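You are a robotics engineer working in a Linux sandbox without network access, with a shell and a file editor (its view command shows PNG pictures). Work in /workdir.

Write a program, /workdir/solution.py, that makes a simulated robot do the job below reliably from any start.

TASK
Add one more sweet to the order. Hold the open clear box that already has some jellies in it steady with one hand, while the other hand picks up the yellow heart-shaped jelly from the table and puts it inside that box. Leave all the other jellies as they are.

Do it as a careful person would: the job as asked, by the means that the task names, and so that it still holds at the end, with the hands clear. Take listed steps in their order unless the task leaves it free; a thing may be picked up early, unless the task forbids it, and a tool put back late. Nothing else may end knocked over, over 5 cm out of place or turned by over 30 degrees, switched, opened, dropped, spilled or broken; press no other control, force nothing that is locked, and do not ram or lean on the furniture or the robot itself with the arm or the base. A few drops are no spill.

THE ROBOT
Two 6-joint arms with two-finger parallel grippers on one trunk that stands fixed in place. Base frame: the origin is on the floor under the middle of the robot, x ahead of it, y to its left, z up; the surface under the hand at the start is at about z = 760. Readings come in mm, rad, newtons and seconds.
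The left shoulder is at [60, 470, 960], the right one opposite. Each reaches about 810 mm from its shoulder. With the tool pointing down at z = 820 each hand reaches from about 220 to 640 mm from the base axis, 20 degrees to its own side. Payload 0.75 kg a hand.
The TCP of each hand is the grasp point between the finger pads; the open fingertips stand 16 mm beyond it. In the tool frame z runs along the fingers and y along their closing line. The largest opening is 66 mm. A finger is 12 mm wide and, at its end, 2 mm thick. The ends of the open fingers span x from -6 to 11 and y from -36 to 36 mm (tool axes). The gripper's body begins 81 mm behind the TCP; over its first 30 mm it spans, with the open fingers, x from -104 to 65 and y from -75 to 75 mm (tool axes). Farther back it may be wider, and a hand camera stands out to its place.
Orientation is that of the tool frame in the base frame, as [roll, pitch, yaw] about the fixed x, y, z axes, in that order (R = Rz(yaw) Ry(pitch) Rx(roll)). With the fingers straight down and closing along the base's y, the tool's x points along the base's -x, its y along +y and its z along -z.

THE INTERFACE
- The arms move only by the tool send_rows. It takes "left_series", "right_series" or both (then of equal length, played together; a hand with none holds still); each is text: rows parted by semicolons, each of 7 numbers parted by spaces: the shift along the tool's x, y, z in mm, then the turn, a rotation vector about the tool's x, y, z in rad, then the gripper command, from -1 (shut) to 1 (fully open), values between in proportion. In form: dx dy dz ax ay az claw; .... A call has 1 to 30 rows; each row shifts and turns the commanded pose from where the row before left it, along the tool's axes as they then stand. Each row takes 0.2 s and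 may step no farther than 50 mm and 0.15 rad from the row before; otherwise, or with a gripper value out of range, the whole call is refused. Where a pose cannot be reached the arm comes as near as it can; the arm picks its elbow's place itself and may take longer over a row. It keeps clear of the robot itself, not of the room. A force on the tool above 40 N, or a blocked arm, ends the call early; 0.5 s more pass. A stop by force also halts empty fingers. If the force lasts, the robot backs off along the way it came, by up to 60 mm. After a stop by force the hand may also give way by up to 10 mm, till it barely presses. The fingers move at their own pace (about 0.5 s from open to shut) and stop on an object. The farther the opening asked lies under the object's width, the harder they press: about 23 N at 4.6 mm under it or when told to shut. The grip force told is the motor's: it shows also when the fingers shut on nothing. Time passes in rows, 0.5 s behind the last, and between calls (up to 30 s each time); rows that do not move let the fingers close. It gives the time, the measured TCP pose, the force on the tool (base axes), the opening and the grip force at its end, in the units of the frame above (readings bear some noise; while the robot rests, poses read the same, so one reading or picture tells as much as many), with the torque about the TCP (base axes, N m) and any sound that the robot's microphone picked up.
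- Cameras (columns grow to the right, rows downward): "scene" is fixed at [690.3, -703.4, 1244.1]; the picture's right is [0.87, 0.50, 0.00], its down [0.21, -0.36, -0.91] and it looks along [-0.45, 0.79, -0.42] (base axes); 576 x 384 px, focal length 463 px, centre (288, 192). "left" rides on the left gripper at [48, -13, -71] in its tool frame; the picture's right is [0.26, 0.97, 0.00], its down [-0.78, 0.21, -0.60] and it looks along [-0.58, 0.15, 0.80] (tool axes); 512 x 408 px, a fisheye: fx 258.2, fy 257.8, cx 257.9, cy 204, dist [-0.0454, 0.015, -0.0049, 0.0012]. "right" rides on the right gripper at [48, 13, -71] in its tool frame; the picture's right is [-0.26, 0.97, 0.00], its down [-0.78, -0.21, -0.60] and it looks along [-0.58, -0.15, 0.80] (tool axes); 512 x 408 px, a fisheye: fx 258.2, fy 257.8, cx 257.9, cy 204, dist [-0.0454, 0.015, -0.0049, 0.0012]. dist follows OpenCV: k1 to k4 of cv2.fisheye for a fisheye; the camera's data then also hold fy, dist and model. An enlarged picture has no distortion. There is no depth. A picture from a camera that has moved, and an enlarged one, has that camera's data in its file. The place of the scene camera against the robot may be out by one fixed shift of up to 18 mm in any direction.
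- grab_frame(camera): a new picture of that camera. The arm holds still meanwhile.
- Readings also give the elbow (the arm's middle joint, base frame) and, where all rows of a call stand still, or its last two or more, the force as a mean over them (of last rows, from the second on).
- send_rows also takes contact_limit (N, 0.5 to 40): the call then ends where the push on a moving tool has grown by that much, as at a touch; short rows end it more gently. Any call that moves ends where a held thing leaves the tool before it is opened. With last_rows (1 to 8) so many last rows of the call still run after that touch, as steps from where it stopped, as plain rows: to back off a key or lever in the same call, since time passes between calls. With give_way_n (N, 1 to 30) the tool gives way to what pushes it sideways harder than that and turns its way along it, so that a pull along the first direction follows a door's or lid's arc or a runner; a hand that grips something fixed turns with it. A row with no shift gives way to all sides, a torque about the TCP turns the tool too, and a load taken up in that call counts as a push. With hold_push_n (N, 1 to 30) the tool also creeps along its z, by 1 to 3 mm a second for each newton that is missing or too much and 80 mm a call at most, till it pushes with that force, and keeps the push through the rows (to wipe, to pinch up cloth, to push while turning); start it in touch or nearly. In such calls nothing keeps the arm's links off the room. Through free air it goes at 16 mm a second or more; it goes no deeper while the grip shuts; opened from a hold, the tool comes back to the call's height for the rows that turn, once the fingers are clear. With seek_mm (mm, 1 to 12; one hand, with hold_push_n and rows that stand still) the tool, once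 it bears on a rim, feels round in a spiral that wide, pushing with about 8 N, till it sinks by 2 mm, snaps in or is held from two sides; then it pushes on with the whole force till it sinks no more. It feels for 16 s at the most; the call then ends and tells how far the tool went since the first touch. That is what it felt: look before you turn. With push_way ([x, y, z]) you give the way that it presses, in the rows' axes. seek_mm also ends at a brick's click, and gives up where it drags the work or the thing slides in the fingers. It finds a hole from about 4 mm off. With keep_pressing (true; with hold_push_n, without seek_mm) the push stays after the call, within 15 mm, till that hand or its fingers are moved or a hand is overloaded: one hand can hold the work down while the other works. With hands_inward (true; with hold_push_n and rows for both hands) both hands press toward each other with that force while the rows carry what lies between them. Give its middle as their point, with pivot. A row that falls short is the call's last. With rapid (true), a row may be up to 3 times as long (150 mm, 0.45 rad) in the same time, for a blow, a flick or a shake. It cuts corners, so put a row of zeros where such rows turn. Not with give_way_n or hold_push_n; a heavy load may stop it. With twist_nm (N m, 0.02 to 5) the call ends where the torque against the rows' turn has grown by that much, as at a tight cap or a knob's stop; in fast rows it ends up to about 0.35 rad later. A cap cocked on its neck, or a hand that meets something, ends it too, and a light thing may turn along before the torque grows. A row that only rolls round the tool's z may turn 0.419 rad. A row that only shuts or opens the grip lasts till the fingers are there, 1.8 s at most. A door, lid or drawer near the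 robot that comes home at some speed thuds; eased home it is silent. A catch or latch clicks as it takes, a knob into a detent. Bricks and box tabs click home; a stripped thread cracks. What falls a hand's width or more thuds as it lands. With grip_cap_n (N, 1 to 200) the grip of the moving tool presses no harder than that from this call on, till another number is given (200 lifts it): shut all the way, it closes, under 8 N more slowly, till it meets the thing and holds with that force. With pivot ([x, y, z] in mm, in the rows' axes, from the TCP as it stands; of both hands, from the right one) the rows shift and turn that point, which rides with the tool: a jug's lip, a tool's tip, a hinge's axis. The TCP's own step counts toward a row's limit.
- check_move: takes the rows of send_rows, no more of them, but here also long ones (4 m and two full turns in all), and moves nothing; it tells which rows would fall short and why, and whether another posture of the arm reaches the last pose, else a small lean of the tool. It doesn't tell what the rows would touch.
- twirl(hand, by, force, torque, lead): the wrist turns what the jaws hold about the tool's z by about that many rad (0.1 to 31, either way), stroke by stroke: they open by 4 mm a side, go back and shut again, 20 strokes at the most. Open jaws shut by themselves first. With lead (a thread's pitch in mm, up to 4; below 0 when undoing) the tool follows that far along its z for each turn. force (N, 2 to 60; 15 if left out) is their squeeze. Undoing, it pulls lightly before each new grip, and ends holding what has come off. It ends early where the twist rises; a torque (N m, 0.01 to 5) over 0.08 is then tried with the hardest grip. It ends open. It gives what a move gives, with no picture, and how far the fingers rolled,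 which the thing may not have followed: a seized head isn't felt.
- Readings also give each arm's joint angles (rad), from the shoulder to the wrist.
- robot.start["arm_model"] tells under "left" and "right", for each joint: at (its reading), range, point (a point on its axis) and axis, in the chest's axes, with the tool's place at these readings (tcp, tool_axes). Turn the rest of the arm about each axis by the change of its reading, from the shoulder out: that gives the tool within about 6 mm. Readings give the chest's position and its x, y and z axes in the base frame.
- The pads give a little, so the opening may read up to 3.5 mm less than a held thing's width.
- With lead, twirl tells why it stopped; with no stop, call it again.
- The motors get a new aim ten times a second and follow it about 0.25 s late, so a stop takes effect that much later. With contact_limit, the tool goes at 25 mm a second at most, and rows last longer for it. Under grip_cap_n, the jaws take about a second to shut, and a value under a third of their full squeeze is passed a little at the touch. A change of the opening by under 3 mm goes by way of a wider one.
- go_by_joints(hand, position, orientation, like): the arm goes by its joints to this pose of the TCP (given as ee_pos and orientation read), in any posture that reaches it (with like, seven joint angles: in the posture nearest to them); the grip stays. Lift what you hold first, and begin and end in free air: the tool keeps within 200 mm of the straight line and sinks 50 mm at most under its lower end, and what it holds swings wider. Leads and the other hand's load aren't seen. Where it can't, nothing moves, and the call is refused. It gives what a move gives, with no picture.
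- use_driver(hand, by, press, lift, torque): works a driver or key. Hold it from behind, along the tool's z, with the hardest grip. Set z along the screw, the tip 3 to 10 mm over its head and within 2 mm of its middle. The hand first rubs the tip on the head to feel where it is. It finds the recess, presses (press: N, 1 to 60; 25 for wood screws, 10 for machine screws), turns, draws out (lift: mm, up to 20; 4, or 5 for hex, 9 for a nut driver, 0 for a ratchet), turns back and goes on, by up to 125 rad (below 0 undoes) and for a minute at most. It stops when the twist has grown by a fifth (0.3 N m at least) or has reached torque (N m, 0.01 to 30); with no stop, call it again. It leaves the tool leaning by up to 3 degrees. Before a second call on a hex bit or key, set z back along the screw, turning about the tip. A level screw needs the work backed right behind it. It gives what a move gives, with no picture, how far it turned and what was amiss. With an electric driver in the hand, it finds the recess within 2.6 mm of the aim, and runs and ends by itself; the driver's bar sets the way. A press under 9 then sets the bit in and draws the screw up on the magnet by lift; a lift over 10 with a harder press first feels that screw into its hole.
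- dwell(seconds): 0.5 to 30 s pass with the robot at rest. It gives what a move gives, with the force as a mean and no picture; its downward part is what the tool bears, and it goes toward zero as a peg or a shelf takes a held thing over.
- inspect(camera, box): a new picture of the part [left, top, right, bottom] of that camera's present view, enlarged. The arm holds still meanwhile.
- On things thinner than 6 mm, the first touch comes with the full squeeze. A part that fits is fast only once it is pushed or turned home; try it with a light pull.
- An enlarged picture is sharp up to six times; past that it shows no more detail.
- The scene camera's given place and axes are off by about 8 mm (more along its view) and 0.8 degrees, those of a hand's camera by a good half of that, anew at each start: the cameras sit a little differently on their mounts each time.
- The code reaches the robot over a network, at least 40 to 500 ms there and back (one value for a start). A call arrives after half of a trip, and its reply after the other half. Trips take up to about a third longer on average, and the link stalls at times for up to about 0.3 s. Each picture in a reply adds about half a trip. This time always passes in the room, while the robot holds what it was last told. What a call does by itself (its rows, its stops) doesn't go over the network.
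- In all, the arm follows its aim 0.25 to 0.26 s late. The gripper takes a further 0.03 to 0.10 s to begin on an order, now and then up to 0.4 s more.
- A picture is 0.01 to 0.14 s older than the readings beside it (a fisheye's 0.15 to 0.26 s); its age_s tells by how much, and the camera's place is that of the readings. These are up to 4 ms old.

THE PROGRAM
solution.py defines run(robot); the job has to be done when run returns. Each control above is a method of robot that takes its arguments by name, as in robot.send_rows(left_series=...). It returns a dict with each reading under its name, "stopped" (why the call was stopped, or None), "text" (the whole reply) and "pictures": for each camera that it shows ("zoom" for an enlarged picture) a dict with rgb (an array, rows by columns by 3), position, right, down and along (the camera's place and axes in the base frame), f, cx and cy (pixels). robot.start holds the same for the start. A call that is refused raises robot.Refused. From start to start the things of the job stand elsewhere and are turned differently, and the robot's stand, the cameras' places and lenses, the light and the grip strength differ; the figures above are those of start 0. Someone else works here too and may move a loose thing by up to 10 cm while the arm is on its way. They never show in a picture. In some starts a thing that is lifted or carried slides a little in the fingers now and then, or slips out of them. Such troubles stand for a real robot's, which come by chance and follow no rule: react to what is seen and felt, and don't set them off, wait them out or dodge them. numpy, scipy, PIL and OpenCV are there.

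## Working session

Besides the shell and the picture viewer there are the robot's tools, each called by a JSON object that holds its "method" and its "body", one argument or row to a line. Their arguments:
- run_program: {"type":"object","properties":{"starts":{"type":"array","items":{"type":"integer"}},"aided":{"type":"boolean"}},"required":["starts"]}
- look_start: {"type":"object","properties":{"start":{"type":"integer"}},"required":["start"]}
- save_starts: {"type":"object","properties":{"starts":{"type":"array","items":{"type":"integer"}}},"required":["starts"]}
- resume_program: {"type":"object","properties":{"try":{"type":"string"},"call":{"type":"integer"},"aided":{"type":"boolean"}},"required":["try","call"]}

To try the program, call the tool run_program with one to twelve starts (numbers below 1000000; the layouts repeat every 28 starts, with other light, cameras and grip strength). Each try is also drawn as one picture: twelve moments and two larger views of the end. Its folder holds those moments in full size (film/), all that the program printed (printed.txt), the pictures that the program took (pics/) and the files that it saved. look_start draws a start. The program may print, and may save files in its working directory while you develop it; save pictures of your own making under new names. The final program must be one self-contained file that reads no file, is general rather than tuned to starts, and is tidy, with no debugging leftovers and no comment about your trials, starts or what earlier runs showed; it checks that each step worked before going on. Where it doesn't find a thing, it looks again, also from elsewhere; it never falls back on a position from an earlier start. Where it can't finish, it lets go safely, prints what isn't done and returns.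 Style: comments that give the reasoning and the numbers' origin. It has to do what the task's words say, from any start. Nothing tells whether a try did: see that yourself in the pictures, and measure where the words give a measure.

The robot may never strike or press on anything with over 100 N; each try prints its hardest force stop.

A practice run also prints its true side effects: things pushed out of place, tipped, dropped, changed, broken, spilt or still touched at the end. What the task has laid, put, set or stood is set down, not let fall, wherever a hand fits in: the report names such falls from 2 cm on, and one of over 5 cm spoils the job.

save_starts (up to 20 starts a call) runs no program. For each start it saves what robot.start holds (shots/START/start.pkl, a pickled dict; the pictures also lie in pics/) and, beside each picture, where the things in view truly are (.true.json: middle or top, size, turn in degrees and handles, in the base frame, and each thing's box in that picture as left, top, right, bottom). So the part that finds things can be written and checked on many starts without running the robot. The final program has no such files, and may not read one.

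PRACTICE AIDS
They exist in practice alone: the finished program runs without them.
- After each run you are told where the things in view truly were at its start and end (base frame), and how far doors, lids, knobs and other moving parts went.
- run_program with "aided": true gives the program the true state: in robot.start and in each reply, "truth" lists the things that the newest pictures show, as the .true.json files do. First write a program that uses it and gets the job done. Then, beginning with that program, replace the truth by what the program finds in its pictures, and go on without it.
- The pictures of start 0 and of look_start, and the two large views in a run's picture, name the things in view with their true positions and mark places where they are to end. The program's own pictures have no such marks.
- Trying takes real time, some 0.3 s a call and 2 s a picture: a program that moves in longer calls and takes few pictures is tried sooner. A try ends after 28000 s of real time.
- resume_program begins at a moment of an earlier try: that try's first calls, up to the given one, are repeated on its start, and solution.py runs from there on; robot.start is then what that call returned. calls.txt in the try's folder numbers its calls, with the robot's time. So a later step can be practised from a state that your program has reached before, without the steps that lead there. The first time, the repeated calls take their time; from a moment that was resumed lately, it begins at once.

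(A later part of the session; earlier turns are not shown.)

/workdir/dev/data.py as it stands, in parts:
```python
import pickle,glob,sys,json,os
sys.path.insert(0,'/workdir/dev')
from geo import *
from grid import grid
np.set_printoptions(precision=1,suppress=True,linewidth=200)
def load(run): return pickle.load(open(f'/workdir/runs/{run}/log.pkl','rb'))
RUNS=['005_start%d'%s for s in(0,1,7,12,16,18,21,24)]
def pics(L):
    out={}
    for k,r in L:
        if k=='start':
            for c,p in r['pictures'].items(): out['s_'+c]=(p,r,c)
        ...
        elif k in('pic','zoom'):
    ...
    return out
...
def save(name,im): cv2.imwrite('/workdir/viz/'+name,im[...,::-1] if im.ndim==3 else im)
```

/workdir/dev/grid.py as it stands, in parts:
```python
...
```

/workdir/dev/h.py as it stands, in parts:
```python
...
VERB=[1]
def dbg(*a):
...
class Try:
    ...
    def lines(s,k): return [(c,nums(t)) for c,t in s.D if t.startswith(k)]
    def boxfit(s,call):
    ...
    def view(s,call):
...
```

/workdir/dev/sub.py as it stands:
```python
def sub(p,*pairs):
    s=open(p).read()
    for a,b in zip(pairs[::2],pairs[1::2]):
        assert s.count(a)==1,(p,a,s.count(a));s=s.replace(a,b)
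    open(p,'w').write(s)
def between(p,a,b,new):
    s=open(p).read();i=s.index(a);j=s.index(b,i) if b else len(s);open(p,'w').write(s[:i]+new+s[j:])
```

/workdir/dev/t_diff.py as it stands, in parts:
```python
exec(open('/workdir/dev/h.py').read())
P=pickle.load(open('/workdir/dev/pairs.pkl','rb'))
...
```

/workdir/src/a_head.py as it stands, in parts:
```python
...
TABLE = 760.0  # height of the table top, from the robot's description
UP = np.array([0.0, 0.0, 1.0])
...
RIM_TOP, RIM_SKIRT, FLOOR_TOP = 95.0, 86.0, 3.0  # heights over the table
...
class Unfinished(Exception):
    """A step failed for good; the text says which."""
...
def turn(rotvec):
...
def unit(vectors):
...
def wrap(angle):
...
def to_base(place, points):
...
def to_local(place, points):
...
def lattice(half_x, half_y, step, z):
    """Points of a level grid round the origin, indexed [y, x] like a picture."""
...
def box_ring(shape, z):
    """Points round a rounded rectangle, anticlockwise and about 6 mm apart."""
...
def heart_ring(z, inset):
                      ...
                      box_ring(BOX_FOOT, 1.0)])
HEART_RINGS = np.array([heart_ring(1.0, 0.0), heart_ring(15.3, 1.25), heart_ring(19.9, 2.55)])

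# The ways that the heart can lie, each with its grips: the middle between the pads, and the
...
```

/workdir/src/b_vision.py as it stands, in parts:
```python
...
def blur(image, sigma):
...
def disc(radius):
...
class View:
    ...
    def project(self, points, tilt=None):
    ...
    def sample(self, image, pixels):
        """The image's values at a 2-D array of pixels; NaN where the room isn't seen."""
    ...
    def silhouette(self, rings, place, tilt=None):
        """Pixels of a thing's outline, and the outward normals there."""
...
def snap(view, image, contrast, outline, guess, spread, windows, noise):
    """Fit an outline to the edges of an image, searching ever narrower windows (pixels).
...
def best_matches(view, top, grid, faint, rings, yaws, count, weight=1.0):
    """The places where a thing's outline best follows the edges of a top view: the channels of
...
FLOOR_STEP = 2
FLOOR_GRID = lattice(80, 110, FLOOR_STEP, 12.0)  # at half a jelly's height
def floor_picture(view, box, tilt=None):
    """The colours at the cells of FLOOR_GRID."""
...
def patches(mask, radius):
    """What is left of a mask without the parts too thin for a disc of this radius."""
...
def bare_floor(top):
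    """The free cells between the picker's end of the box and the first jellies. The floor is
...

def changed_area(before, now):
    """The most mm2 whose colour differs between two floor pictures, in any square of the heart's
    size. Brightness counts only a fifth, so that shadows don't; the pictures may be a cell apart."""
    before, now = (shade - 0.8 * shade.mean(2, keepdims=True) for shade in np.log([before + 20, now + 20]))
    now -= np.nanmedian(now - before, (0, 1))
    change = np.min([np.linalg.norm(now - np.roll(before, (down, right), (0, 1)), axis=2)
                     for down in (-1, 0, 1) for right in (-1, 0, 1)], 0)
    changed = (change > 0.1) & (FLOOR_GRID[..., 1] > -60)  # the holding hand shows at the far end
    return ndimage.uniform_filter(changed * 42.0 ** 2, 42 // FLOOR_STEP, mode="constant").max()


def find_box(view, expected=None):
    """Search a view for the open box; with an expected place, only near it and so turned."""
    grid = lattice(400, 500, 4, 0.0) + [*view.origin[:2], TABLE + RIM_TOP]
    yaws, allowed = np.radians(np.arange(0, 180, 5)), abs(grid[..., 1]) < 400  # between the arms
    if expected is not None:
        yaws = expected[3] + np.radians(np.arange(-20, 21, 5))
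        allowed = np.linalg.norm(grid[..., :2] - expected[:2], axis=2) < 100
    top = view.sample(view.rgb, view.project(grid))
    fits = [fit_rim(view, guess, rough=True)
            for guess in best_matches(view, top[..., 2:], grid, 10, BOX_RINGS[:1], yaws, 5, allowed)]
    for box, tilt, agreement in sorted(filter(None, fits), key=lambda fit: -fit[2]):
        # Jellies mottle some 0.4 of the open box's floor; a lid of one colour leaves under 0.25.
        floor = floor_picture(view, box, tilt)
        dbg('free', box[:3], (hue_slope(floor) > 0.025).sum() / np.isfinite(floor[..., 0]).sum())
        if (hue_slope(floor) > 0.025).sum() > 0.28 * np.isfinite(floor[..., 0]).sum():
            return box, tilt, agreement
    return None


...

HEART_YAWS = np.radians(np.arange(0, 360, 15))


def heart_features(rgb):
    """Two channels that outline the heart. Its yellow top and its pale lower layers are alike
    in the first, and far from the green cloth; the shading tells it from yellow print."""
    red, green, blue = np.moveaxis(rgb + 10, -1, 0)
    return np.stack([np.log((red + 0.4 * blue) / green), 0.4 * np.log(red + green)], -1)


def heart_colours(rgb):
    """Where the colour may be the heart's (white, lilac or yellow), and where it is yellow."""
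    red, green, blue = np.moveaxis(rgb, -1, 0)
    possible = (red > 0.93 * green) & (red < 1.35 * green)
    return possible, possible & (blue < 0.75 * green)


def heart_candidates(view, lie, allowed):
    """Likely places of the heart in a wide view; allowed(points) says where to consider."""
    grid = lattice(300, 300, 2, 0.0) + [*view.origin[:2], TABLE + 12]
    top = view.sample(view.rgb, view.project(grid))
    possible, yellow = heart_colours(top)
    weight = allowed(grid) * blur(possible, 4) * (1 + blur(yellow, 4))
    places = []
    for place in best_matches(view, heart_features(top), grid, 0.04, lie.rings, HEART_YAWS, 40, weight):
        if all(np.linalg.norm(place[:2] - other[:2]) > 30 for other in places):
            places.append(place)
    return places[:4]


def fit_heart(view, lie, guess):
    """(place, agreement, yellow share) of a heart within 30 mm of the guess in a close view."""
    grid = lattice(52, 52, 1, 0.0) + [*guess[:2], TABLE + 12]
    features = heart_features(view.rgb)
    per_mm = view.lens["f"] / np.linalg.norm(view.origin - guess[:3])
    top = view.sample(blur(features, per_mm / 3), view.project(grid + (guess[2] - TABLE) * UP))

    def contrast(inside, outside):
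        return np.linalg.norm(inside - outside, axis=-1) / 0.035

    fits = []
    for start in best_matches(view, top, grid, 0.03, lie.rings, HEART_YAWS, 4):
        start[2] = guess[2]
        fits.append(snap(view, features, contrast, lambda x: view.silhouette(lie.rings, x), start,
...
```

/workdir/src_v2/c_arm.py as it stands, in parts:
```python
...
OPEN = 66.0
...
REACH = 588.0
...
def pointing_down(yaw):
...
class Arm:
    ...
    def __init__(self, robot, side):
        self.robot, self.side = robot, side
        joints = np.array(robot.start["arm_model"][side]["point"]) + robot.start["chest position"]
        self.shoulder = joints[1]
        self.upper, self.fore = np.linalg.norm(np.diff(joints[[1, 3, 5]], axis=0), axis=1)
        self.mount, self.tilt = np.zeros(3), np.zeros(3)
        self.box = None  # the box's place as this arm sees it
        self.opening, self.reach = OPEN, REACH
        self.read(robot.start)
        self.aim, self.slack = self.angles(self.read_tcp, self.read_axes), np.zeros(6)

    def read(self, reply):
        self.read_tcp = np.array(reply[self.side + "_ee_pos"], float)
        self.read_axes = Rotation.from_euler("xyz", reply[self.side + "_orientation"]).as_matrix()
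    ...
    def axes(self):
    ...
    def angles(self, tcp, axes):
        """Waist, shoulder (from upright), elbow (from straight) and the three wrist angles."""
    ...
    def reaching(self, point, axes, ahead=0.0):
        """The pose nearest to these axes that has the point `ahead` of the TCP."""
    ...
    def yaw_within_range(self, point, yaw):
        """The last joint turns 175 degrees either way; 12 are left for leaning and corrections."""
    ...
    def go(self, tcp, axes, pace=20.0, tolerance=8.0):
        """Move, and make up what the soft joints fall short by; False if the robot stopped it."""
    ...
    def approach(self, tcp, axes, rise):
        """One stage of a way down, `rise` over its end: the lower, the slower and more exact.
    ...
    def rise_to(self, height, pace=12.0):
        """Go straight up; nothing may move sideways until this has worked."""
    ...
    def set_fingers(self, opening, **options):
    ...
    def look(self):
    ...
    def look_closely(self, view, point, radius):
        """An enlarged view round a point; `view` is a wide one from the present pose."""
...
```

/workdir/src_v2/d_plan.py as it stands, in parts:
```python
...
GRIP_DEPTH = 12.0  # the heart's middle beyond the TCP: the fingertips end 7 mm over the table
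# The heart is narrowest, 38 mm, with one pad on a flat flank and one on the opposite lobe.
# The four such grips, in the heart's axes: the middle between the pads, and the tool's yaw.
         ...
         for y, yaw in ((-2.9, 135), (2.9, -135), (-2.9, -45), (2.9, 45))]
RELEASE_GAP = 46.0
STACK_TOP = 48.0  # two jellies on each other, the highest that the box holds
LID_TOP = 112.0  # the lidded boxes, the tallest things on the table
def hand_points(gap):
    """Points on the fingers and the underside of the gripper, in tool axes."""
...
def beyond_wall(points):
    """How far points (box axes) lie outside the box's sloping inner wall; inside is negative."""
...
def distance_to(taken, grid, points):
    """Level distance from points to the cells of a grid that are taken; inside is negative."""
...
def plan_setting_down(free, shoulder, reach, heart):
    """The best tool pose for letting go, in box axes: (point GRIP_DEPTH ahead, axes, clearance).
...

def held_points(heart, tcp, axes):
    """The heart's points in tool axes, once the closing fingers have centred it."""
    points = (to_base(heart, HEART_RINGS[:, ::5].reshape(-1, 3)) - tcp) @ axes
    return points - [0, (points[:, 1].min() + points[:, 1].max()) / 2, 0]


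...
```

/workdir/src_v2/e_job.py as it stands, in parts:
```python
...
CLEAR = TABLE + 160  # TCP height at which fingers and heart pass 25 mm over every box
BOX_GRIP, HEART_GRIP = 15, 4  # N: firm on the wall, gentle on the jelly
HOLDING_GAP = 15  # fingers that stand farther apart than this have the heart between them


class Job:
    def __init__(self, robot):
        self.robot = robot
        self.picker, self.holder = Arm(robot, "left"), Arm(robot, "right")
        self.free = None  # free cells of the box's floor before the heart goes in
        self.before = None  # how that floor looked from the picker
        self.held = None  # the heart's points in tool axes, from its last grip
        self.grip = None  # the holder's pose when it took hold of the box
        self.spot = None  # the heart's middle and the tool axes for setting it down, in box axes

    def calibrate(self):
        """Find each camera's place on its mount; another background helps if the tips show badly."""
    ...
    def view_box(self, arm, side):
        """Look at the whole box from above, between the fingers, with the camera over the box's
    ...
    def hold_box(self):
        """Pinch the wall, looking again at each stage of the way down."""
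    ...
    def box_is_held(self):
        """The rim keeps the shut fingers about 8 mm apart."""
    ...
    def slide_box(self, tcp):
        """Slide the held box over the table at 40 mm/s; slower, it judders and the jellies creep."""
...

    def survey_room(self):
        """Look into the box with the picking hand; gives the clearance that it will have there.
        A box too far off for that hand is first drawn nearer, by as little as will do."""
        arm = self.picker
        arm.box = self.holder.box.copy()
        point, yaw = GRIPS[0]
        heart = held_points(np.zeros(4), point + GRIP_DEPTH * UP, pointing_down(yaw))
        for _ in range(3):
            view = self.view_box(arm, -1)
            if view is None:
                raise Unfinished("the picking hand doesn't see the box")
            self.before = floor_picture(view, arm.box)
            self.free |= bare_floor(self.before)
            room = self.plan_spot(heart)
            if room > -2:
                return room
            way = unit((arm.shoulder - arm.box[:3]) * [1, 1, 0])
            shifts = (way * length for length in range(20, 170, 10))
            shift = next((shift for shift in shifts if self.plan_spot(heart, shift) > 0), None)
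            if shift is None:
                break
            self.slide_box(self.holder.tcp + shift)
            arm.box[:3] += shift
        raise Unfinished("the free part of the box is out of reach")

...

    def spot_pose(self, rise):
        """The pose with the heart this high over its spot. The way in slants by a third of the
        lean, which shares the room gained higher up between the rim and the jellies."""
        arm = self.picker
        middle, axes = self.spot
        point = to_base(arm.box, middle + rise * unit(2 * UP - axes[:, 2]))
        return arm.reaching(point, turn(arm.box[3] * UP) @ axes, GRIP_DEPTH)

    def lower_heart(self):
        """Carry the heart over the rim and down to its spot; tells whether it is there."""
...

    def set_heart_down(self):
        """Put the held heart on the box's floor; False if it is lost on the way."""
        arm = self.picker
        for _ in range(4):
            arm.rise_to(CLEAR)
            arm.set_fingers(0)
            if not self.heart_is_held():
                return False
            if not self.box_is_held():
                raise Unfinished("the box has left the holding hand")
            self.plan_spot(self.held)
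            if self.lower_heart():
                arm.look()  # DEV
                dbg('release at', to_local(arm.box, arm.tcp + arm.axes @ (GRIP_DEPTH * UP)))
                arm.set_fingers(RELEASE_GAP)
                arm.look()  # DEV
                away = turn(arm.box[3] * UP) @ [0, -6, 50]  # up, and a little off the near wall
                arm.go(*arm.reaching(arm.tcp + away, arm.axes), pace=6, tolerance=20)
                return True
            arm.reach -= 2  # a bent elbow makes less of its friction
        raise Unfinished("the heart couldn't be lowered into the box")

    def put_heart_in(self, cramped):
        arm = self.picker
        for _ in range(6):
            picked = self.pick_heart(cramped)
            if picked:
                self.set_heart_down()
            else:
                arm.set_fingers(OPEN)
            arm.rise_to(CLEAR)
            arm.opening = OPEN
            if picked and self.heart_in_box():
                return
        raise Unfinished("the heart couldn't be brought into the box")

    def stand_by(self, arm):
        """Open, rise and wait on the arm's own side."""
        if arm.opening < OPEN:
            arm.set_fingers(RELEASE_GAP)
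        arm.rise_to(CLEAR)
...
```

View /workdir/viz/a.png

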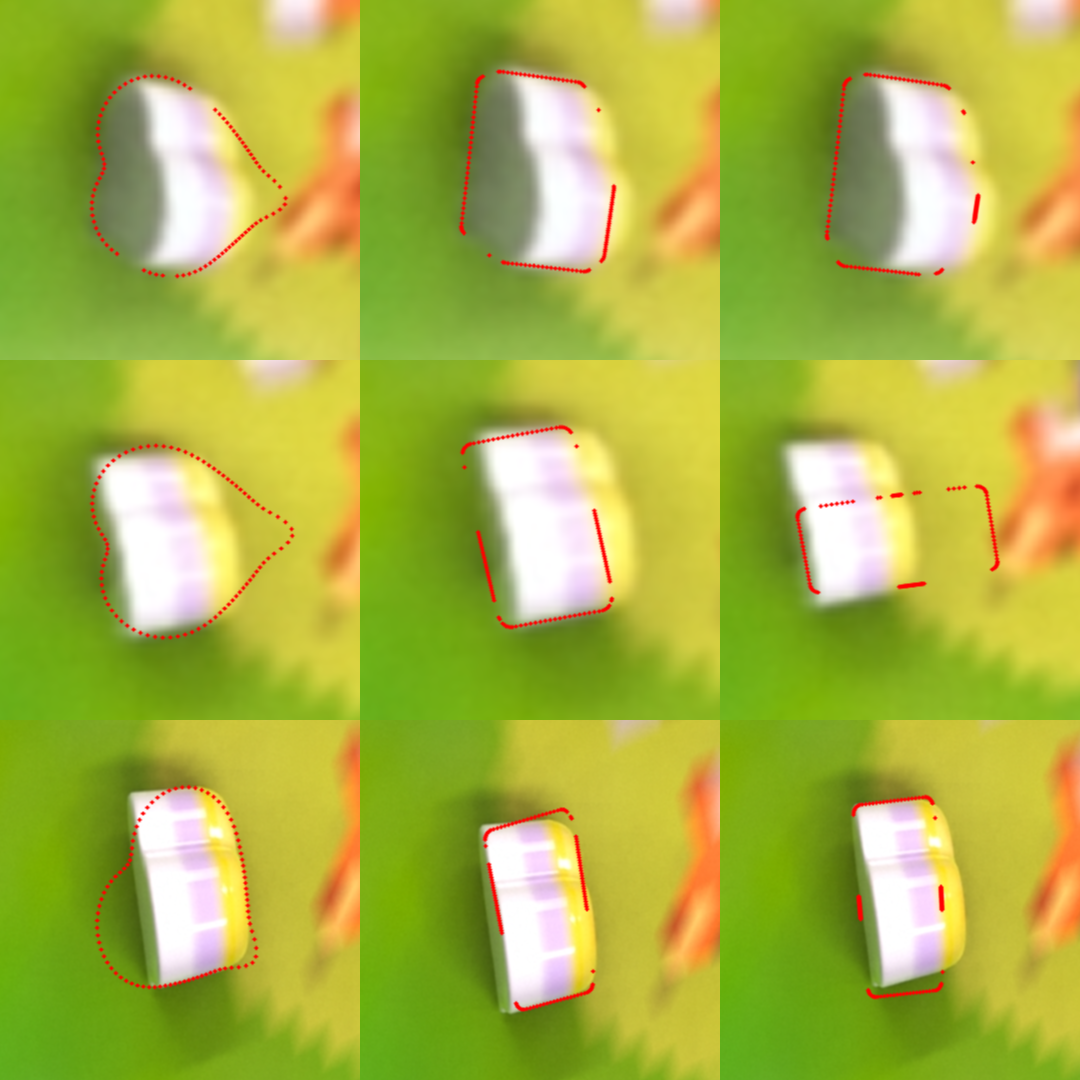

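```bash
cd /workdir && cp src_v2/*.py src/ && cat > /tmp/e.py <<'EOF'
exec(open('dev/sub.py').read())
sub('src/a_head.py','''HEART_RINGS = np.array([heart_ring(1.0, 0.0), heart_ring(15.3, 1.25), heart_ring(19.9, 2.55)])
''','')
p='src/b_vision.py'
sub(p,'''def find_box(''','''def changed_area(before, now):
    """The most mm2 whose colour differs between two floor pictures, in any square of the heart's
    size. Brightness counts only a fifth, so that shadows don't; the pictures may be a cell apart."""
    shades = np.log([before + 20, now + 20])
    before, now = shades - 0.8 * shades.mean(3, keepdims=True)
    now -= np.nanmedian(now - before, (0, 1))
    change = np.min([np.linalg.norm(now - np.roll(before, (down, right), (0, 1)), axis=2)
                     for down in (-1, 0, 1) for right in (-1, 0, 1)], 0)
    changed = (change > 0.1) & (FLOOR_GRID[..., 1] > -60)  # the holding hand shows at the far end
    return ndimage.uniform_filter(changed * 42.0 ** 2, 42 // FLOOR_STEP, mode="constant").max()


def find_box(''')
between(p,'HEART_YAWS = ',None,'''def heart_features(rgb):
    """Two channels that outline the heart. Its yellow top and its pale lower layers are alike
    in the first, and far from the green cloth; the shading tells it from yellow print."""
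    red, green, blue = np.moveaxis(rgb + 10, -1, 0)
    return np.stack([np.log((red + 0.4 * blue) / green), 0.4 * np.log(red + green)], -1)


def heart_colours(rgb):
    """Where the colour is yellow like the heart's top, and where pale like its lower layers."""
    red, green, blue = np.moveaxis(rgb, -1, 0)
    yellow = (red > 0.93 * green) & (red < 1.35 * green) & (blue < 0.75 * green)
    return yellow, rgb.min(-1) > np.maximum(0.75 * rgb.max(-1), 130)


class FlatHeart:
    """The heart lying on a face. It is narrowest, 38 mm, with one pad on a flat flank and one on
    the opposite lobe; a grip is the middle between the pads and the tool's yaw, in its axes."""
    rings = np.array([heart_ring(1.0, 0.0), heart_ring(15.3, 1.25), heart_ring(19.9, 2.55)])
    grips = [(np.array([-0.8, y, 11.0]), np.radians(yaw))
             for y, yaw in ((-2.9, 135), (2.9, -135), (-2.9, -45), (2.9, 45))]
    yaws = np.radians(np.arange(0, 360, 15))

    def __init__(self, either_face):
        self.either_face = either_face

    def coloured(self, rgb):
        yellow, pale = heart_colours(rgb)
        return yellow | (pale & self.either_face)

    def candidates(self, view, allowed):
        """Likely places in a wide view; allowed(points) says where to consider."""
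        grid = lattice(300, 300, 2, 0.0) + [*view.origin[:2], TABLE + 12]
        top = view.sample(view.rgb, view.project(grid))
        weight = allowed(grid) * blur(self.coloured(top), 4)
        places = []
        for place in best_matches(heart_features(top), grid, 0.04, self.rings[0], self.yaws, 40, weight):
            if all(np.linalg.norm(place[:2] - other[:2]) > 30 for other in places):
                places.append(place)
        return places[:4]

    def fit(self, view, guess):
        """The place of a heart within 30 mm of the guess in a close view, or None."""
        grid = lattice(52, 52, 1, 12.0) + guess[:3]
        features = heart_features(view.rgb)
        per_mm = view.lens["f"] / np.linalg.norm(view.origin - guess[:3])
        top = view.sample(blur(features, per_mm / 3), view.project(grid))

        def contrast(inside, outside):
            return np.linalg.norm(inside - outside, axis=-1) / 0.035

        fits = []
        for start in best_matches(top, grid, 0.03, self.rings[0], self.yaws, 4):
            start[2] = guess[2]
            fits.append(snap(view, features, contrast, lambda x: view.silhouette(self.rings, x), start,
                             np.array([5, 5, 3, 0.3]), per_mm * np.array([4, 3, 2, 2]), 1.3 * per_mm))
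        place, seen, agreement = max(fits, key=lambda fit: fit[1] * fit[2], default=(guess, 0, 0))
        face = view.sample(view.rgb, view.project(lattice(10, 10, 1, 20.0) + place[:3]))
        dbg('heart', place[:3], np.degrees(place[3]), seen, agreement, self.coloured(face).mean(), np.array([100*f[2] for f in fits]))
        return place if seen > 0.7 and agreement > 0.6 and self.coloured(face).mean() > 0.4 else None


class StandingHeart:
    """The heart on its edge, as it may land after a slip, with its faces toward its own x. From
    above it shows its white and lilac layers as a pale band of about 15 by 40 mm."""
    rings = np.array([box_ring((10, 20, 3), z) for z in (1.0, 30.0)])
    grips = [(11 * UP, yaw) for yaw in np.radians([90, -90])]

    def bands(self, view, middle, radius):
        grid = lattice(radius, radius, 1, 28.0) + middle
        pale = patches(heart_colours(view.sample(view.rgb, view.project(grid)))[1], 3)
        labels, count = ndimage.label(pale)
        for label in range(1, count + 1):
            points = grid[labels == label][:, :2]
            variances, directions = np.linalg.eigh(np.cov(points.T))
            width, length = np.sqrt(12 * variances)  # the sides of a rectangle so spread
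            dbg('band', points.mean(0), width, length, len(points) / width / length)
            if 10 < width < 24 and 28 < length < 60 and len(points) > 0.85 * width * length:
                yield np.array([*points.mean(0), middle[2], np.arctan2(*directions[::-1, 0])])

    def candidates(self, view, allowed):
        return [place for place in self.bands(view, [*view.origin[:2], TABLE], 300) if allowed(place[:3])]

    def fit(self, view, guess):
        for place in self.bands(view, guess[:3], 65):
            if np.linalg.norm(place[:2] - guess[:2]) < 30:
                place[3] = guess[3] + wrap(2 * (place[3] - guess[3])) / 2  # both faces will do
                return place
        return None


''')
EOF
python /tmp/e.py; cat > dev/t_st.py <<'EOF'
exec(open('/workdir/dev/h.py').read())
T=Try('019_43');ims=[]
box=T.boxfit(42)[0];S=StandingHeart()
for c in (44,50,56,62,68,75):
    v=T.view(c);VERB[0]=0
    print(c,[(p[:2].round(),np.degrees(p[3]).round()) for p in S.candidates(v,lambda p:beyond_wall(to_local(box,p))>12)])
    grid = lattice(300, 300, 1, 28.0) + [*v.origin[:2], TABLE];t=v.sample(v.rgb,v.project(grid));m=patches(heart_colours(t)[1],3)
    t=np.nan_to_num(t).astype(np.uint8);t[m]=(0,0,255);ims.append(t[::-1])
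VERB[0]=1
for c in (44,50,54):
    print(c,S.fit(T.view(c),np.array([372,40,760.,0])))
save('a.png',tile(ims,3,480,480))
EOF
python dev/t_st.py
```

```text
44 [(array([484.,  46.]), np.float64(143.0)), (array([370.,  44.]), np.float64(-87.0))]
50 [(array([372.,  37.]), np.float64(-100.0))]
56 [(array([270.,   5.]), np.float64(157.0)), (array([364.,  55.]), np.float64(-71.0))]
62 []
68 [(array([174.,  19.]), np.float64(-179.0)), (array([361.,  43.]), np.float64(-80.0)), (array([178.,  72.]), np.float64(172.0))]
75 [(array([530., 101.]), np.float64(-64.0))]
    band [378.8 -17.2] 18.63 39.5 0.95
    band [407.  17.] 8.05 13.46 1.04
    band [370.4  44.2] 15.23 37.55 0.98
44 [370.4  44.2 760.   -1.5]
    band [374.5 -22. ] 5.55 7.06 1.02
    band [404.1   0.6] 8.85 13.67 1.04
    band [372.4  36.7] 15.46 34.51 1.02
50 [372.4  36.7 760.    1.4]
    band [403.1   0.4] 8.56 13.48 1.04
    band [371.9  36.2] 15.01 34.19 1.01
54 [371.9  36.2 760.    1.4]
```

View /workdir/viz/a.png

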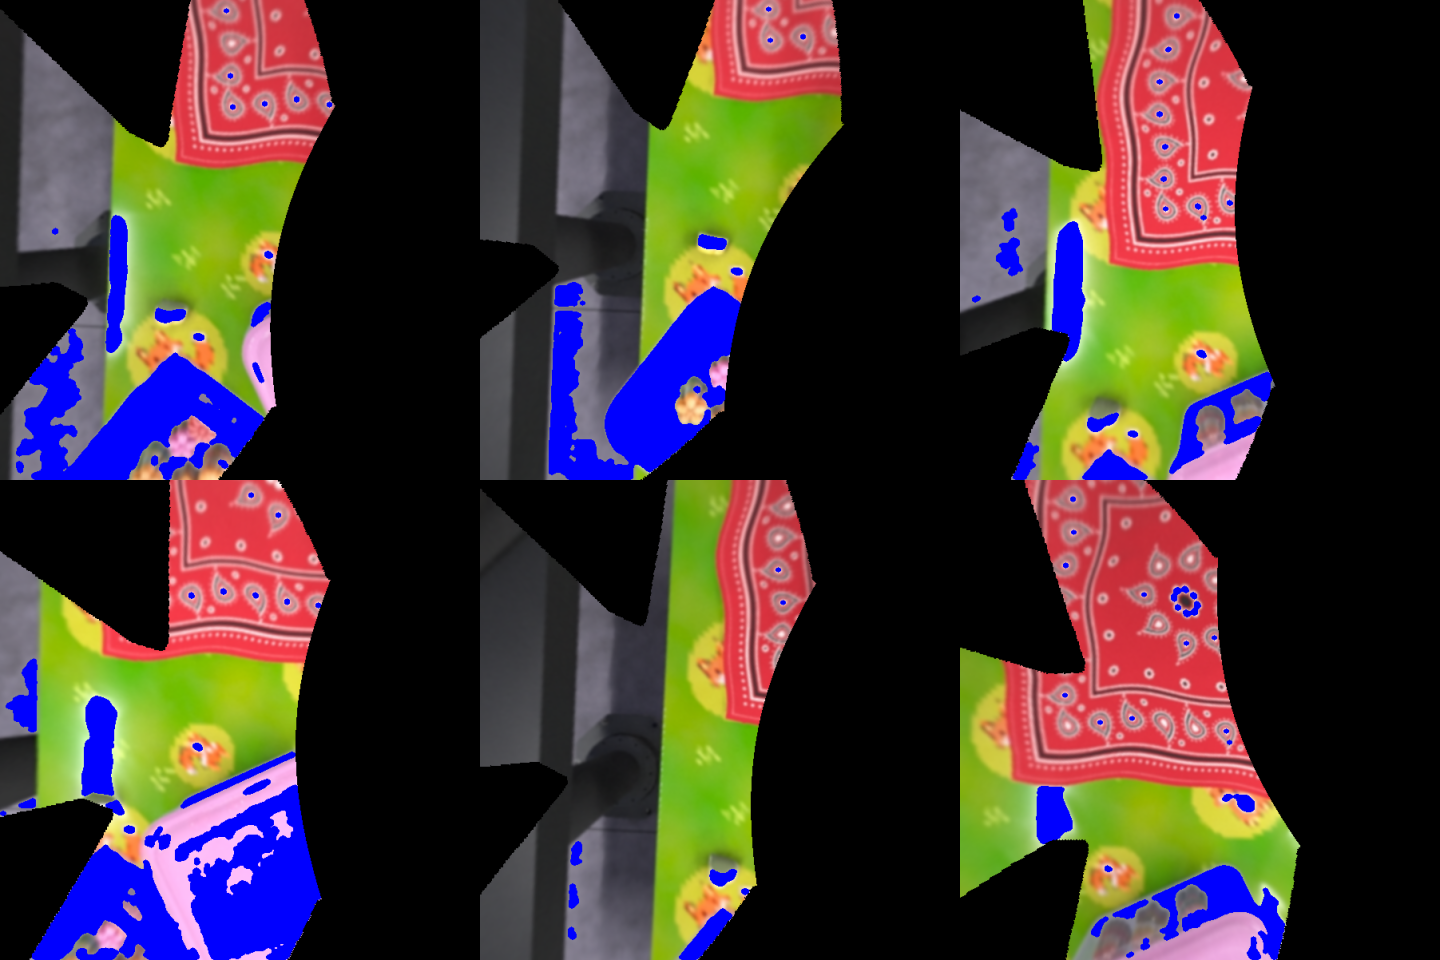

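```bash
cd /workdir && cat > /tmp/e.py <<'EOF'
exec(open('dev/sub.py').read())
p='src/b_vision.py'
between(p,'    def bands(self','    def candidates(self, view, allowed):\n        return [','''    def bands(self, view, middle, radius):
        """Places of pale bands of that size, seen whole, with the yellow layer along one side."""
        grid = lattice(radius, radius, 1, 28.0) + middle
        top = view.sample(view.rgb, view.project(grid))
        labels, _ = ndimage.label(patches(heart_colours(top)[1], 3))
        border = ~ndimage.binary_erosion(np.isfinite(top[..., 0]), iterations=2)
        for label in np.setdiff1d(labels, [0, *labels[border]]):
            points = grid[labels == label][:, :2]
            variances, directions = np.linalg.eigh(np.cov(points.T))
            width, length = np.sqrt(12 * variances)  # the sides of a rectangle so spread
            place = np.array([*points.mean(0), middle[2], np.arctan2(*directions[::-1, 0])])
            beside = to_base(place, lattice(1, 12, 2, 28.0) * [width / 2 + 3, 1, 1])
            yellow = heart_colours(view.sample(view.rgb, view.project(beside)))[0].mean(0).max()
            if 10 < width < 24 and 28 < length < 60 and yellow > 0.5:
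                dbg('band', points.mean(0), np.degrees(place[3]), width, length, yellow)
                yield place

''')
p='src/d_plan.py'
between(p,'# The heart is narrowest','RELEASE_GAP = ','')
between(p,'def held_points',None,'''def held_points(lie, heart, tcp, axes):
    """The heart's points in tool axes, once the closing fingers have centred it."""
    points = (to_base(heart, lie.rings[:, ::5].reshape(-1, 3)) - tcp) @ axes
    return points - [0, (points[:, 1].min() + points[:, 1].max()) / 2, 0]


def tall_things(views, grid):
    """The cells of a grid at rim height that may be taken: no view shows cloth behind them.
    Boxes are milky, cloth has little blue; nearer to the robot than all cloth, the table ends."""
    clear = np.zeros(grid.shape[:2], bool)
    for view in views:
        top = view.sample(view.rgb, view.project(grid))
        cloth = top[..., 2] < 0.65 * top.max(2)
        clear |= cloth | (grid[..., 0] < grid[0, cloth.any(0).argmax(), 0])
    return cv2.morphologyEx((~clear).astype(np.uint8), cv2.MORPH_OPEN, disc(6)) > 0


def plan_grip(arm, lie, heart, views):
    """The grip's point and the tool's axes, both in the heart's axes. First the hand must keep
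    off the boxes; next the heart should jut out little on the camera's side, where the jellies
    will be; last, it should need little turning on the way to the box."""
    grid = lattice(160, 160, 4, 0.0) + [*heart[:2], TABLE + RIM_TOP]
    tall = tall_things(views, grid) | (beyond_wall(to_local(arm.box, grid)) < 10)
    away = distance_to(tall, grid, heart[:3] + 8 * np.eye(3)) - distance_to(tall, grid, heart[:3] - 8 * np.eye(3))
    grips = []
    for lean in np.radians([0, 10, 20]):  # the hand leans away from a box only where it has to
        for point, across in lie.grips:
            for yaw in wrap(heart[3] + across) - np.array([0, 2 * np.pi]):
                if arm.yaw_within_range(heart[:3], yaw) != yaw:
                    continue
                axes = turn(lean * unit(np.cross(UP, away))) @ pointing_down(yaw)
                raised = point + OPEN / 2 * abs(axes[2, 1]) * UP  # the lower tip stays off the table
                tcp, reached = arm.reaching(to_base(heart, raised), axes, GRIP_DEPTH)
                points = tcp + hand_points(OPEN) @ reached.T
                room = np.maximum(distance_to(tall, grid, points), points[:, 2] - heart[2] - LID_TOP).min()
                jut = held_points(lie, heart, tcp, reached)[:, 0].max()
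                turning = abs(yaw - arm.box[3] + 1.5 * np.pi)
                grips.append((min(room, 20) + min(room, 0) - jut - turning, room, raised,
                              turn(-heart[3] * UP) @ axes))
                dbg('grip', np.degrees(lean), np.degrees(yaw), room, jut)
        _, room, point, axes = max(grips, key=lambda grip: grip[0])
        if room > 0:
            break
    return point, axes


''')
sub('src/c_arm.py','''                self.aim, self.slack = self.angles(self.read_tcp, self.read_axes), np.zeros(6)
                return False
''','''                self.aim, self.slack = self.angles(self.read_tcp, self.read_axes), np.zeros(6)
                self.reach = max(self.reach - 2, REACH - 10)  # in case it was the elbow's friction
                return False
''')
p='src/e_job.py'
sub(p,'HOLDING_GAP = 15  # fingers that stand farther apart than this have the heart between them\n','',
'''        self.held = None  # the heart's points in tool axes, from its last grip
''','''        self.held = None  # the heart's points in tool axes, from its last grip
        self.taken = None  # the picker's pose at that grip
        self.lost = None  # the picker's place when the heart last left it
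''')
between(p,'    def survey_room','    def spot_pose','''    def return_box(self):
        """Slide the box back to its place, if it has been drawn nearer."""
        if self.box_is_held() and np.linalg.norm(self.holder.tcp - self.grip[0]) > 15:
            self.slide_box(self.grip[0])

    def view_floor(self):
        view = self.view_box(self.picker, -1)
        if view is None:
            raise Unfinished("the picking hand doesn't see the box")
        return floor_picture(view, self.picker.box)

    def survey_floor(self):
        """Look into the box with the picking hand, and see that it can get at the free floor."""
        self.picker.box = self.holder.box.copy()
        point, yaw = FlatHeart.grips[0]
        heart = held_points(FlatHeart, np.zeros(4), point + GRIP_DEPTH * UP, pointing_down(yaw))
        for _ in range(3):
            self.before = self.view_floor()
            self.free |= bare_floor(self.before)
            if self.plan_spot(heart) > -2:  # the clearances are taken some mm on the safe side
                return
            self.draw_box_nearer(heart)
        raise Unfinished("the free part of the box is out of reach")

    def plan_spot(self, heart, shift=0.0):
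        """Choose the spot for the heart (its points in tool axes); gives the clearance there."""
        arm = self.picker
        shoulder = to_local(arm.box, arm.shoulder - shift)
        *self.spot, room = plan_setting_down(self.free, shoulder, arm.reach - 1, heart)
        dbg('plan', self.spot[0], np.degrees(Rotation.from_matrix(self.spot[1] @ pointing_down(0)).as_euler('xyz')), room, heart.min(0), heart.max(0))
        return room

    def draw_box_nearer(self, heart):
        """Far off, the picker must lean too much to fit in: slide the box by as little as will do."""
        arm = self.picker
        way = unit((arm.shoulder - arm.box[:3]) * [1, 1, 0])
        for length in range(20, 170, 10):
            if self.plan_spot(heart, length * way) > 0:
                self.slide_box(self.holder.tcp + length * way)
                arm.box[:3] += length * way
                break
        self.plan_spot(heart)

    def heart_in_box(self):
        """Flat, the heart covers 1200 mm2 of the floor; on its edge about 550 stand out from it."""
        area = changed_area(self.before, self.view_floor())
        dbg('new area', area)
        return area > 300

    # ---- the heart

    def on_table(self, points):
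        """Places outside the order box that the picker can get at."""
        outside = beyond_wall(to_local(self.picker.box, points)) > 8
        return outside & (np.linalg.norm((points - self.picker.shoulder)[..., :2], axis=-1) < 700)

    def view_table(self, post, yaw, distance):
        arm, point = self.picker, np.array([*post, TABLE])
        arm.go(*arm.reaching(point, pointing_down(arm.yaw_within_range(point, yaw)), distance), tolerance=20)
        return arm.look()

    def search_heart(self):
        """Scan the table from a few posts; gives the heart's lie, its place and the views taken."""
        arm, views = self.picker, []
        posts = [(400, 150), (330, 60), (430, 280), (520, 150), (300, 250), (560, 330)]
        lies = [FlatHeart(either_face=False)]
        if self.lost is not None:  # it has fallen, and may lie any way up
            posts.insert(0, self.lost[:2])
            lies += [FlatHeart(either_face=True), StandingHeart()]
        for yaw in arm.box[3] - np.radians([270, 180]):
            for post in posts:
                views.append(self.view_table(post, yaw, 260))
                for lie in lies:
                    for guess in lie.candidates(views[-1], self.on_table):
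                        heart = lie.fit(arm.look_closely(views[-1], guess[:3] + 12 * UP, 60), guess)
                        if heart is not None:
                            return lie, heart, views
        raise Unfinished("the yellow heart wasn't found on the table")

    def pick_heart(self):
        """One go at taking the heart. It may be moved meanwhile, so look at each stage."""
        arm = self.picker
        lie, heart, views = self.search_heart()
        # Two more views, from other sides, show how near the boxes stand to it.
        views += [self.view_table(heart[:2] + [40, -30], -2.0, 230), self.view_table(heart[:2], -0.6, 230)]
        point, axes = plan_grip(arm, lie, heart, views)
        for rise in (140, 60, 25, 0):
            goal = arm.reaching(to_base(heart, point - rise * axes[:, 2]), turn(heart[3] * UP) @ axes, GRIP_DEPTH)
            seen = lie.fit(arm.look(), heart) if arm.approach(*goal, rise) else None
            # Farther off, a place is known less well; beyond these bounds the heart has moved.
            if (seen is None or np.linalg.norm(seen[:3] - heart[:3]) > 6 + rise / 5
                    or abs(wrap(seen[3] - heart[3])) > 0.25 + rise / 500):
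                return False
            heart = seen
        off = (to_base(heart, point) - arm.tcp) @ arm.axes - GRIP_DEPTH * UP
        dbg('grip off', off)
        if np.any(abs(off) > [5, 7, 5]):
            return False
        self.taken = arm.tcp, arm.axes
        self.held = held_points(lie, heart, *self.taken)
        arm.set_fingers(0, grip_cap_n=HEART_GRIP)
        return self.heart_is_held()

    def heart_is_held(self):
        """Told to shut, the fingers stay apart by the heart's width or thickness."""
        return self.picker.opening == 0 and 5 < self.picker.gap < 45

''')
between(p,'    def set_heart_down',None,'''    def set_heart_down(self):
        """Put the held heart on the box's floor; False if it is lost on the way."""
        arm = self.picker
        for _ in range(5):
            arm.rise_to(CLEAR)
            arm.set_fingers(0)
            if not self.heart_is_held():
                return False
            if not self.box_is_held():
                raise Unfinished("the box has left the holding hand")
            if self.plan_spot(self.held) < -3:
                self.draw_box_nearer(self.held)
            if self.lower_heart():
                arm.look()  # DEV
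                dbg('release at', to_local(arm.box, arm.tcp + arm.axes @ (GRIP_DEPTH * UP)))
                arm.set_fingers(RELEASE_GAP)
                away = turn(arm.box[3] * UP) @ [0, -6, 50]  # up, and a little off the near wall
                arm.go(*arm.reaching(arm.tcp + away, arm.axes), pace=6, tolerance=20)
                return True
        raise Unfinished("the heart couldn't be lowered into the box")

    def put_heart_in(self):
        arm = self.picker
        for _ in range(8):
            picked = self.pick_heart()
            set_down = picked and self.set_heart_down()
            if not picked:
                arm.set_fingers(OPEN)
            arm.rise_to(CLEAR)
            arm.opening = OPEN
            if picked:
                self.lost = arm.tcp
                if self.heart_in_box():
                    if not set_down:
                        print("The heart is in the box, but it slipped from the fingers and fell there.")
                    return
        raise Unfinished("it couldn't be picked up and carried over")

    def put_heart_back(self):
        """If the heart is still in the hand, set it down where it was taken from."""
        arm = self.picker
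        if self.heart_is_held():
            tcp, axes = self.taken
            arm.rise_to(CLEAR)
            for rise in (140, 40, 2):
                arm.approach(tcp + rise * UP, axes, rise)
            if arm.tcp[2] > tcp[2] + 15:
                raise Unfinished("the hand can't get down to the table")
            arm.set_fingers(OPEN)

    # ---- the whole

    def stand_by(self, arm):
        """Rise and wait on the arm's own side."""
        arm.rise_to(CLEAR)
        point = np.array([340, 0.5 * arm.shoulder[1], TABLE + 270])
        arm.go(*arm.reaching(point, pointing_down(0)), tolerance=30)

    def release_box(self):
        self.holder.set_fingers(RELEASE_GAP)
        self.stand_by(self.holder)

    def work(self):
        self.calibrate()
        self.stand_by(self.picker)
        self.hold_box()
        self.survey_floor()
        self.put_heart_in()


def run(robot):
    job = Job(robot)
    # The steps after the first leave things safe and tidy, however that one has ended.
    for step, undone in ((job.work, "the heart is not in the box"),
                         (job.put_heart_back, "the heart is still in the hand"),
                         (lambda: job.stand_by(job.picker), "the picking hand is not clear"),
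                         (job.return_box, "the box is not back in its place"),
                         (job.release_box, "the holding hand is not clear")):
        try:
            step()
        except (Unfinished, robot.Refused) as trouble:
            print(f"Not done: {undone}, because {trouble}.")
''')
EOF
python /tmp/e.py; sh dev/build.sh; ls dev shots | head -80
```

```text
dev:
boxfit0.py
boxshape.py
build.sh
data.py
err.py
final.sh
fing0.py
fing1.py
fing2.py
gaps.py
geo.py
grid.py
h.py
head.py
heart0.py
heart1.py
holder.py
inject.py
kin.py
lag.py
lag2.py
mont.py
obs.pkl
outline.py
pairs.pkl
pairs.py
plan0.py
rep.py
show.py
sub.py
summ.py
sysid.py
t_diff.py
t_st.py
tops.py
wrap.py

shots:
0
1
10
100
101
102
103
104
105
106
107
108
109
11
110
111
112
113
114
115
116
117
118
119
12
120
121
122
123
124
125
126
127
128
129
13
130
131
132
133
134
```

```bash
cd /workdir && sed -i 's/max(self.reach - 2, REACH - 10)/max(self.reach - 3, REACH - 12)/' src/c_arm.py && cat > dev/t_reg.py <<'EOF'
exec(open('/workdir/dev/h.py').read())
VERB[0]=0
import multiprocessing as mp
def one(d):
    T=Try(os.path.basename(d));H=[(c,n) for c,n in T.lines('heart') if n[5]>.6]
    if not H: return ''
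    c,n=H[0];w=max(i for i in range(c) if T.L[i][0]=='grab_frame');v=T.view(w);box=T.boxfit(w)[0]
    al=lambda p:beyond_wall(to_local(box,p))>8
    o=[T.name,'minyellow',min(n[6] for c,n in H),'minagree',min(n[5] for c,n in H)]
    for e in (False,True):
        o+=[[i for i,p in enumerate(FlatHeart(e).candidates(v,al)) if np.linalg.norm(p[:2]-n[:2])<20]]
    fp=[]
    for i in range(w,H[-1][0]+1):
        if T.L[i][0]=='grab_frame': fp+=[(i,p[:2].round().tolist()) for p in StandingHeart().candidates(T.view(i),al)]
    return ' '.join(map(str,o+[n[:2],fp]))
with mp.Pool(4) as P: print('\n'.join(P.map(one,sorted(glob.glob('/workdir/runs/01[389]_start*')))))
EOF
python dev/t_reg.py
```

```text
013_start11 minyellow 0.96 minagree 0.82 [0] [0] [341.1 164.1] [(30, [377.0, 55.0])]
013_start15 minyellow 0.95 minagree 0.83 [0] [0] [369.4 139.1] []
013_start21 minyellow 0.97 minagree 0.89 [0] [0] [459.6 140.9] []
013_start28 minyellow 0.87 minagree 0.96 [0] [0] [456.  140.7] []
013_start29 minyellow 0.98 minagree 0.92 [0] [0] [391.  157.5] []
013_start30 minyellow 0.99 minagree 0.96 [0] [0] [474.8 250.1] []
013_start31 minyellow 0.96 minagree 0.83 [0] [0] [346.8 176.6] [(29, [451.0, 184.0]), (33, [466.0, 170.0]), (35, [439.0, 168.0])]
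013_start5 minyellow 0.95 minagree 0.94 [0] [0] [456.2 227.2] []
018_start105 minyellow 0.97 minagree 0.84 [0] [0] [459.4 139. ] []
018_start109 minyellow 0.94 minagree 0.88 [0] [0] [403.  192.4] []
018_start119 minyellow 0.96 minagree 0.94 [0] [0] [394.6 167.9] [(32, [450.0, 205.0])]
018_start32 minyellow 0.98 minagree 0.91 [0] [0] [367.2 181.6] []
018_start33 minyellow 0.98 minagree 0.98 [0] [0] [453.3 226.4] []
018_start34 minyellow 0.93 minagree 0.91 [0] [0] [331.7 144.4] []
018_start35 minyellow 0.98 minagree 0.92 [0] [0] [394.9 166.8] [(36, [516.0, 185.0])]
018_start36 minyellow 0.96 minagree 0.97 [0] [0] [477.9 176.9] []
018_start37 minyellow 0.99 minagree 0.89 [0] [0] [406.6 167.7] []
018_start38 minyellow 0.96 minagree 0.81 [0] [0] [399.5 145.6] []
018_start39 minyellow 0.95 minagree 0.86 [0] [0] [343.1 163.1] [(30, [390.0, 44.0])]
018_start40 minyellow 0.62 minagree 0.73 [0] [0] [375.  107.3] [(26, [488.0, 46.0])]
019_start41 minyellow 0.93 minagree 0.86 [0] [0] [423.6 191.2] []
019_start42 minyellow 0.93 minagree 0.81 [0] [0] [332.3 176.5] [(32, [457.0, 171.0])]
019_start43 minyellow 0.95 minagree 0.87 [0] [0] [367.3 138.6] []
019_start44 minyellow 0.84 minagree 0.88 [0] [0] [315.7 207.6] [(33, [408.0, 134.0])]
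019_start45 minyellow 0.98 minagree 0.86 [0] [0] [427.1 132.4] []
019_start46 minyellow 0.94 minagree 0.9 [0] [0] [428.3 157.8] []
019_start47 minyellow 0.43 minagree 0.91 [0] [0] [317.4 193.8] []
019_start48 minyellow 0.95 minagree 0.91 [0] [0] [356.5 171.7] []
```

```bash
cd /workdir && cat > dev/t_fp.py <<'EOF'
exec(open('/workdir/dev/h.py').read())
ims=[]
for n,c,p in [('013_11',30,(377,55)),('013_31',29,(451,184)),('013_31',33,(466,170)),('013_31',35,(439,168)),('018_119',32,(450,205)),('018_35',36,(516,185)),('018_39',30,(390,44)),('018_40',26,(488,46)),('019_42',32,(457,171)),('019_44',33,(408,134)),('019_43',44,(370,44)),('019_43',50,(370,40))]:
    v=Try(n).view(c);g=lattice(60,60,.5,28.)+[*p,760];t=np.nan_to_num(v.sample(v.rgb,v.project(g))).astype(np.uint8)
    ims.append(t[::-1]);StandingHeart().fit(v,np.array([*p,760.,0]))
save('a.png',tile(ims,6,241,241))
EOF
python dev/t_fp.py
```

```text
    band [376.7  55.3] 162.0 11.25 31.38 1.0
    band [451.1 183.8] -172.03 17.69 36.63 0.62
    band [465.6 170.5] -75.95 17.18 59.45 0.62
    band [439.3 168.2] -74.95 16.94 46.19 0.69
    band [450.1 205.6] -179.66 10.61 29.43 1.0
    band [515.9 185. ] 166.5 17.58 41.81 0.62
    band [389.9  43.9] 179.36 23.76 41.42 1.0
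    band [488.3  46.3] -156.45 21.93 49.82 1.0
    band [456.5 170.8] -75.1 16.49 56.04 0.54
    band [408.2 134.1] -176.14 15.87 58.62 0.54
    band [370.4  44.2] -87.22 15.23 37.55 1.0
    band [372.4  36.7] -99.55 15.46 34.51 1.0
```

View /workdir/viz/a.png

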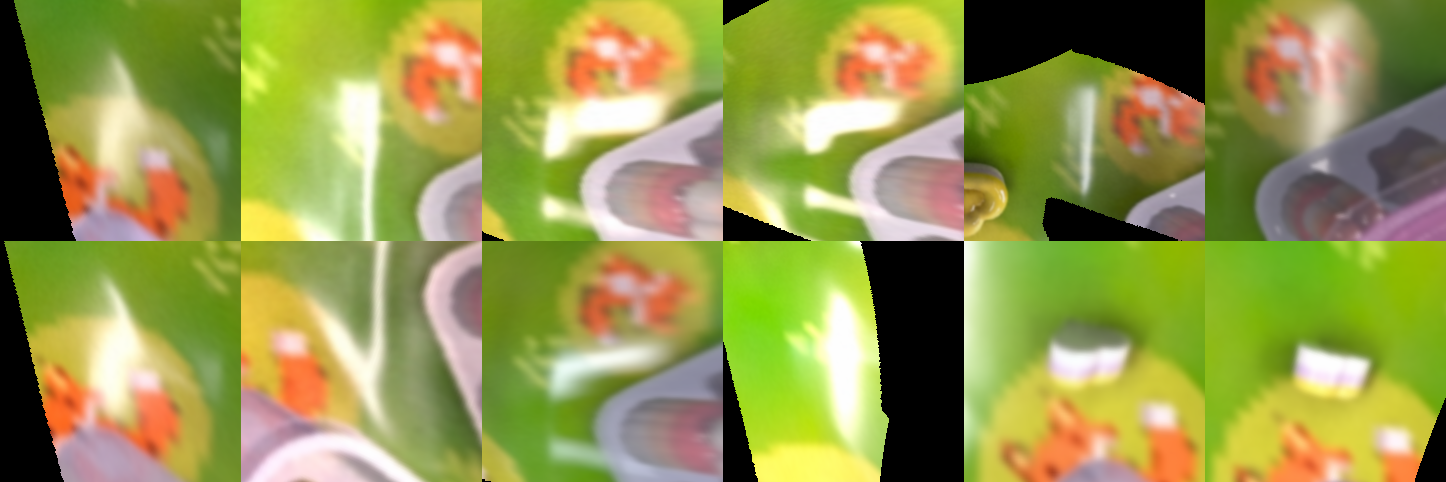

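```bash
cd /workdir && cat > /tmp/e.py <<'EOF'
exec(open('dev/sub.py').read())
p='src/b_vision.py'
sub(p,'''            if 10 < width < 24 and 28 < length < 60 and yellow > 0.5:
                dbg('band', points.mean(0), np.degrees(place[3]), width, length, yellow)
''','''            _, green, blue = top[labels == label].T
            lilac = np.percentile(blue / green, 85) > 1.03  # glare on the cloth stays greenish
            if 10 < width < 24 and 28 < length < 60 and yellow > 0.5: dbg('band', points.mean(0), np.degrees(place[3]), width, length, yellow, float(np.percentile(blue / green, 85)))  # DEV
            if 10 < width < 24 and 28 < length < 60 and yellow > 0.5 and lilac:
''','''    def coloured(self, rgb):
        yellow, pale = heart_colours(rgb)
        return yellow | (pale & self.either_face)

''','','''        weight = allowed(grid) * blur(self.coloured(top), 4)
''','''        yellow, pale = heart_colours(top)
        share = blur(yellow | (pale & self.either_face), 4)
        weight = allowed(grid) * share * (share > 0.3)
''','''        face = view.sample(view.rgb, view.project(lattice(10, 10, 1, 20.0) + place[:3]))
''','',' self.coloured(face).mean(),','',' and self.coloured(face).mean() > 0.4','')
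EOF
python /tmp/e.py; python dev/t_fp.py
cat > dev/inject_stand.py <<'EOF'

_lower = Job.lower_heart
def _stand(self):
    if self.lost is not None: return _lower(self)
    arm = self.picker
    rs = np.random.RandomState(int(self.robot.start['left_ee_pos'][2] * 10) % 1000)
    p = np.array([arm.box[0] - 50 + rs.uniform(-15, 15), arm.box[1] + 250 + rs.uniform(-30, 30), TABLE + 150])
    way = p - arm.shoulder; yaw = np.arctan2(way[1], way[0])
    arm.go(p, pointing_down(yaw))
    axes = turn(yaw * UP) @ turn([0, -1.35, 0]) @ turn([0,0,rs.choice([0, 0.3, -0.3])]) @ pointing_down(0)
    for k in range(1, 4):
        a = turn(yaw * UP) @ turn([0, -0.42 * k, 0]) @ pointing_down(0)
        arm.go(p - 45 * UP * k / 3, a)
    arm.set_fingers(50); arm.opening = 0
    dbg('STOP injected stand .........', arm.tcp)
    arm.go(p + 30 * UP, pointing_down(yaw))
    return False
Job.lower_heart = _stand
EOF
cat src/[a-e]_*.py dev/inject_stand.py dev/wrap.py > solution.py; python -c "import solution"
```

```text
    band [376.7  55.3] 162.0 11.25 31.38 1.0 0.82
    band [451.1 183.8] -172.03 17.69 36.63 0.62 0.97
    band [465.6 170.5] -75.95 17.18 59.45 0.62 1.0
    band [439.3 168.2] -74.95 16.94 46.19 0.69 1.0
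    band [450.1 205.6] -179.66 10.61 29.43 1.0 0.92
    band [515.9 185. ] 166.5 17.58 41.81 0.62 1.02
    band [389.9  43.9] 179.36 23.76 41.42 1.0 0.95
    band [488.3  46.3] -156.45 21.93 49.82 1.0 0.91
    band [456.5 170.8] -75.1 16.49 56.04 0.54 0.96
    band [408.2 134.1] -176.14 15.87 58.62 0.54 1.0
    band [370.4  44.2] -87.22 15.23 37.55 1.0 1.06
    band [372.4  36.7] -99.55 15.46 34.51 1.0 1.07
```

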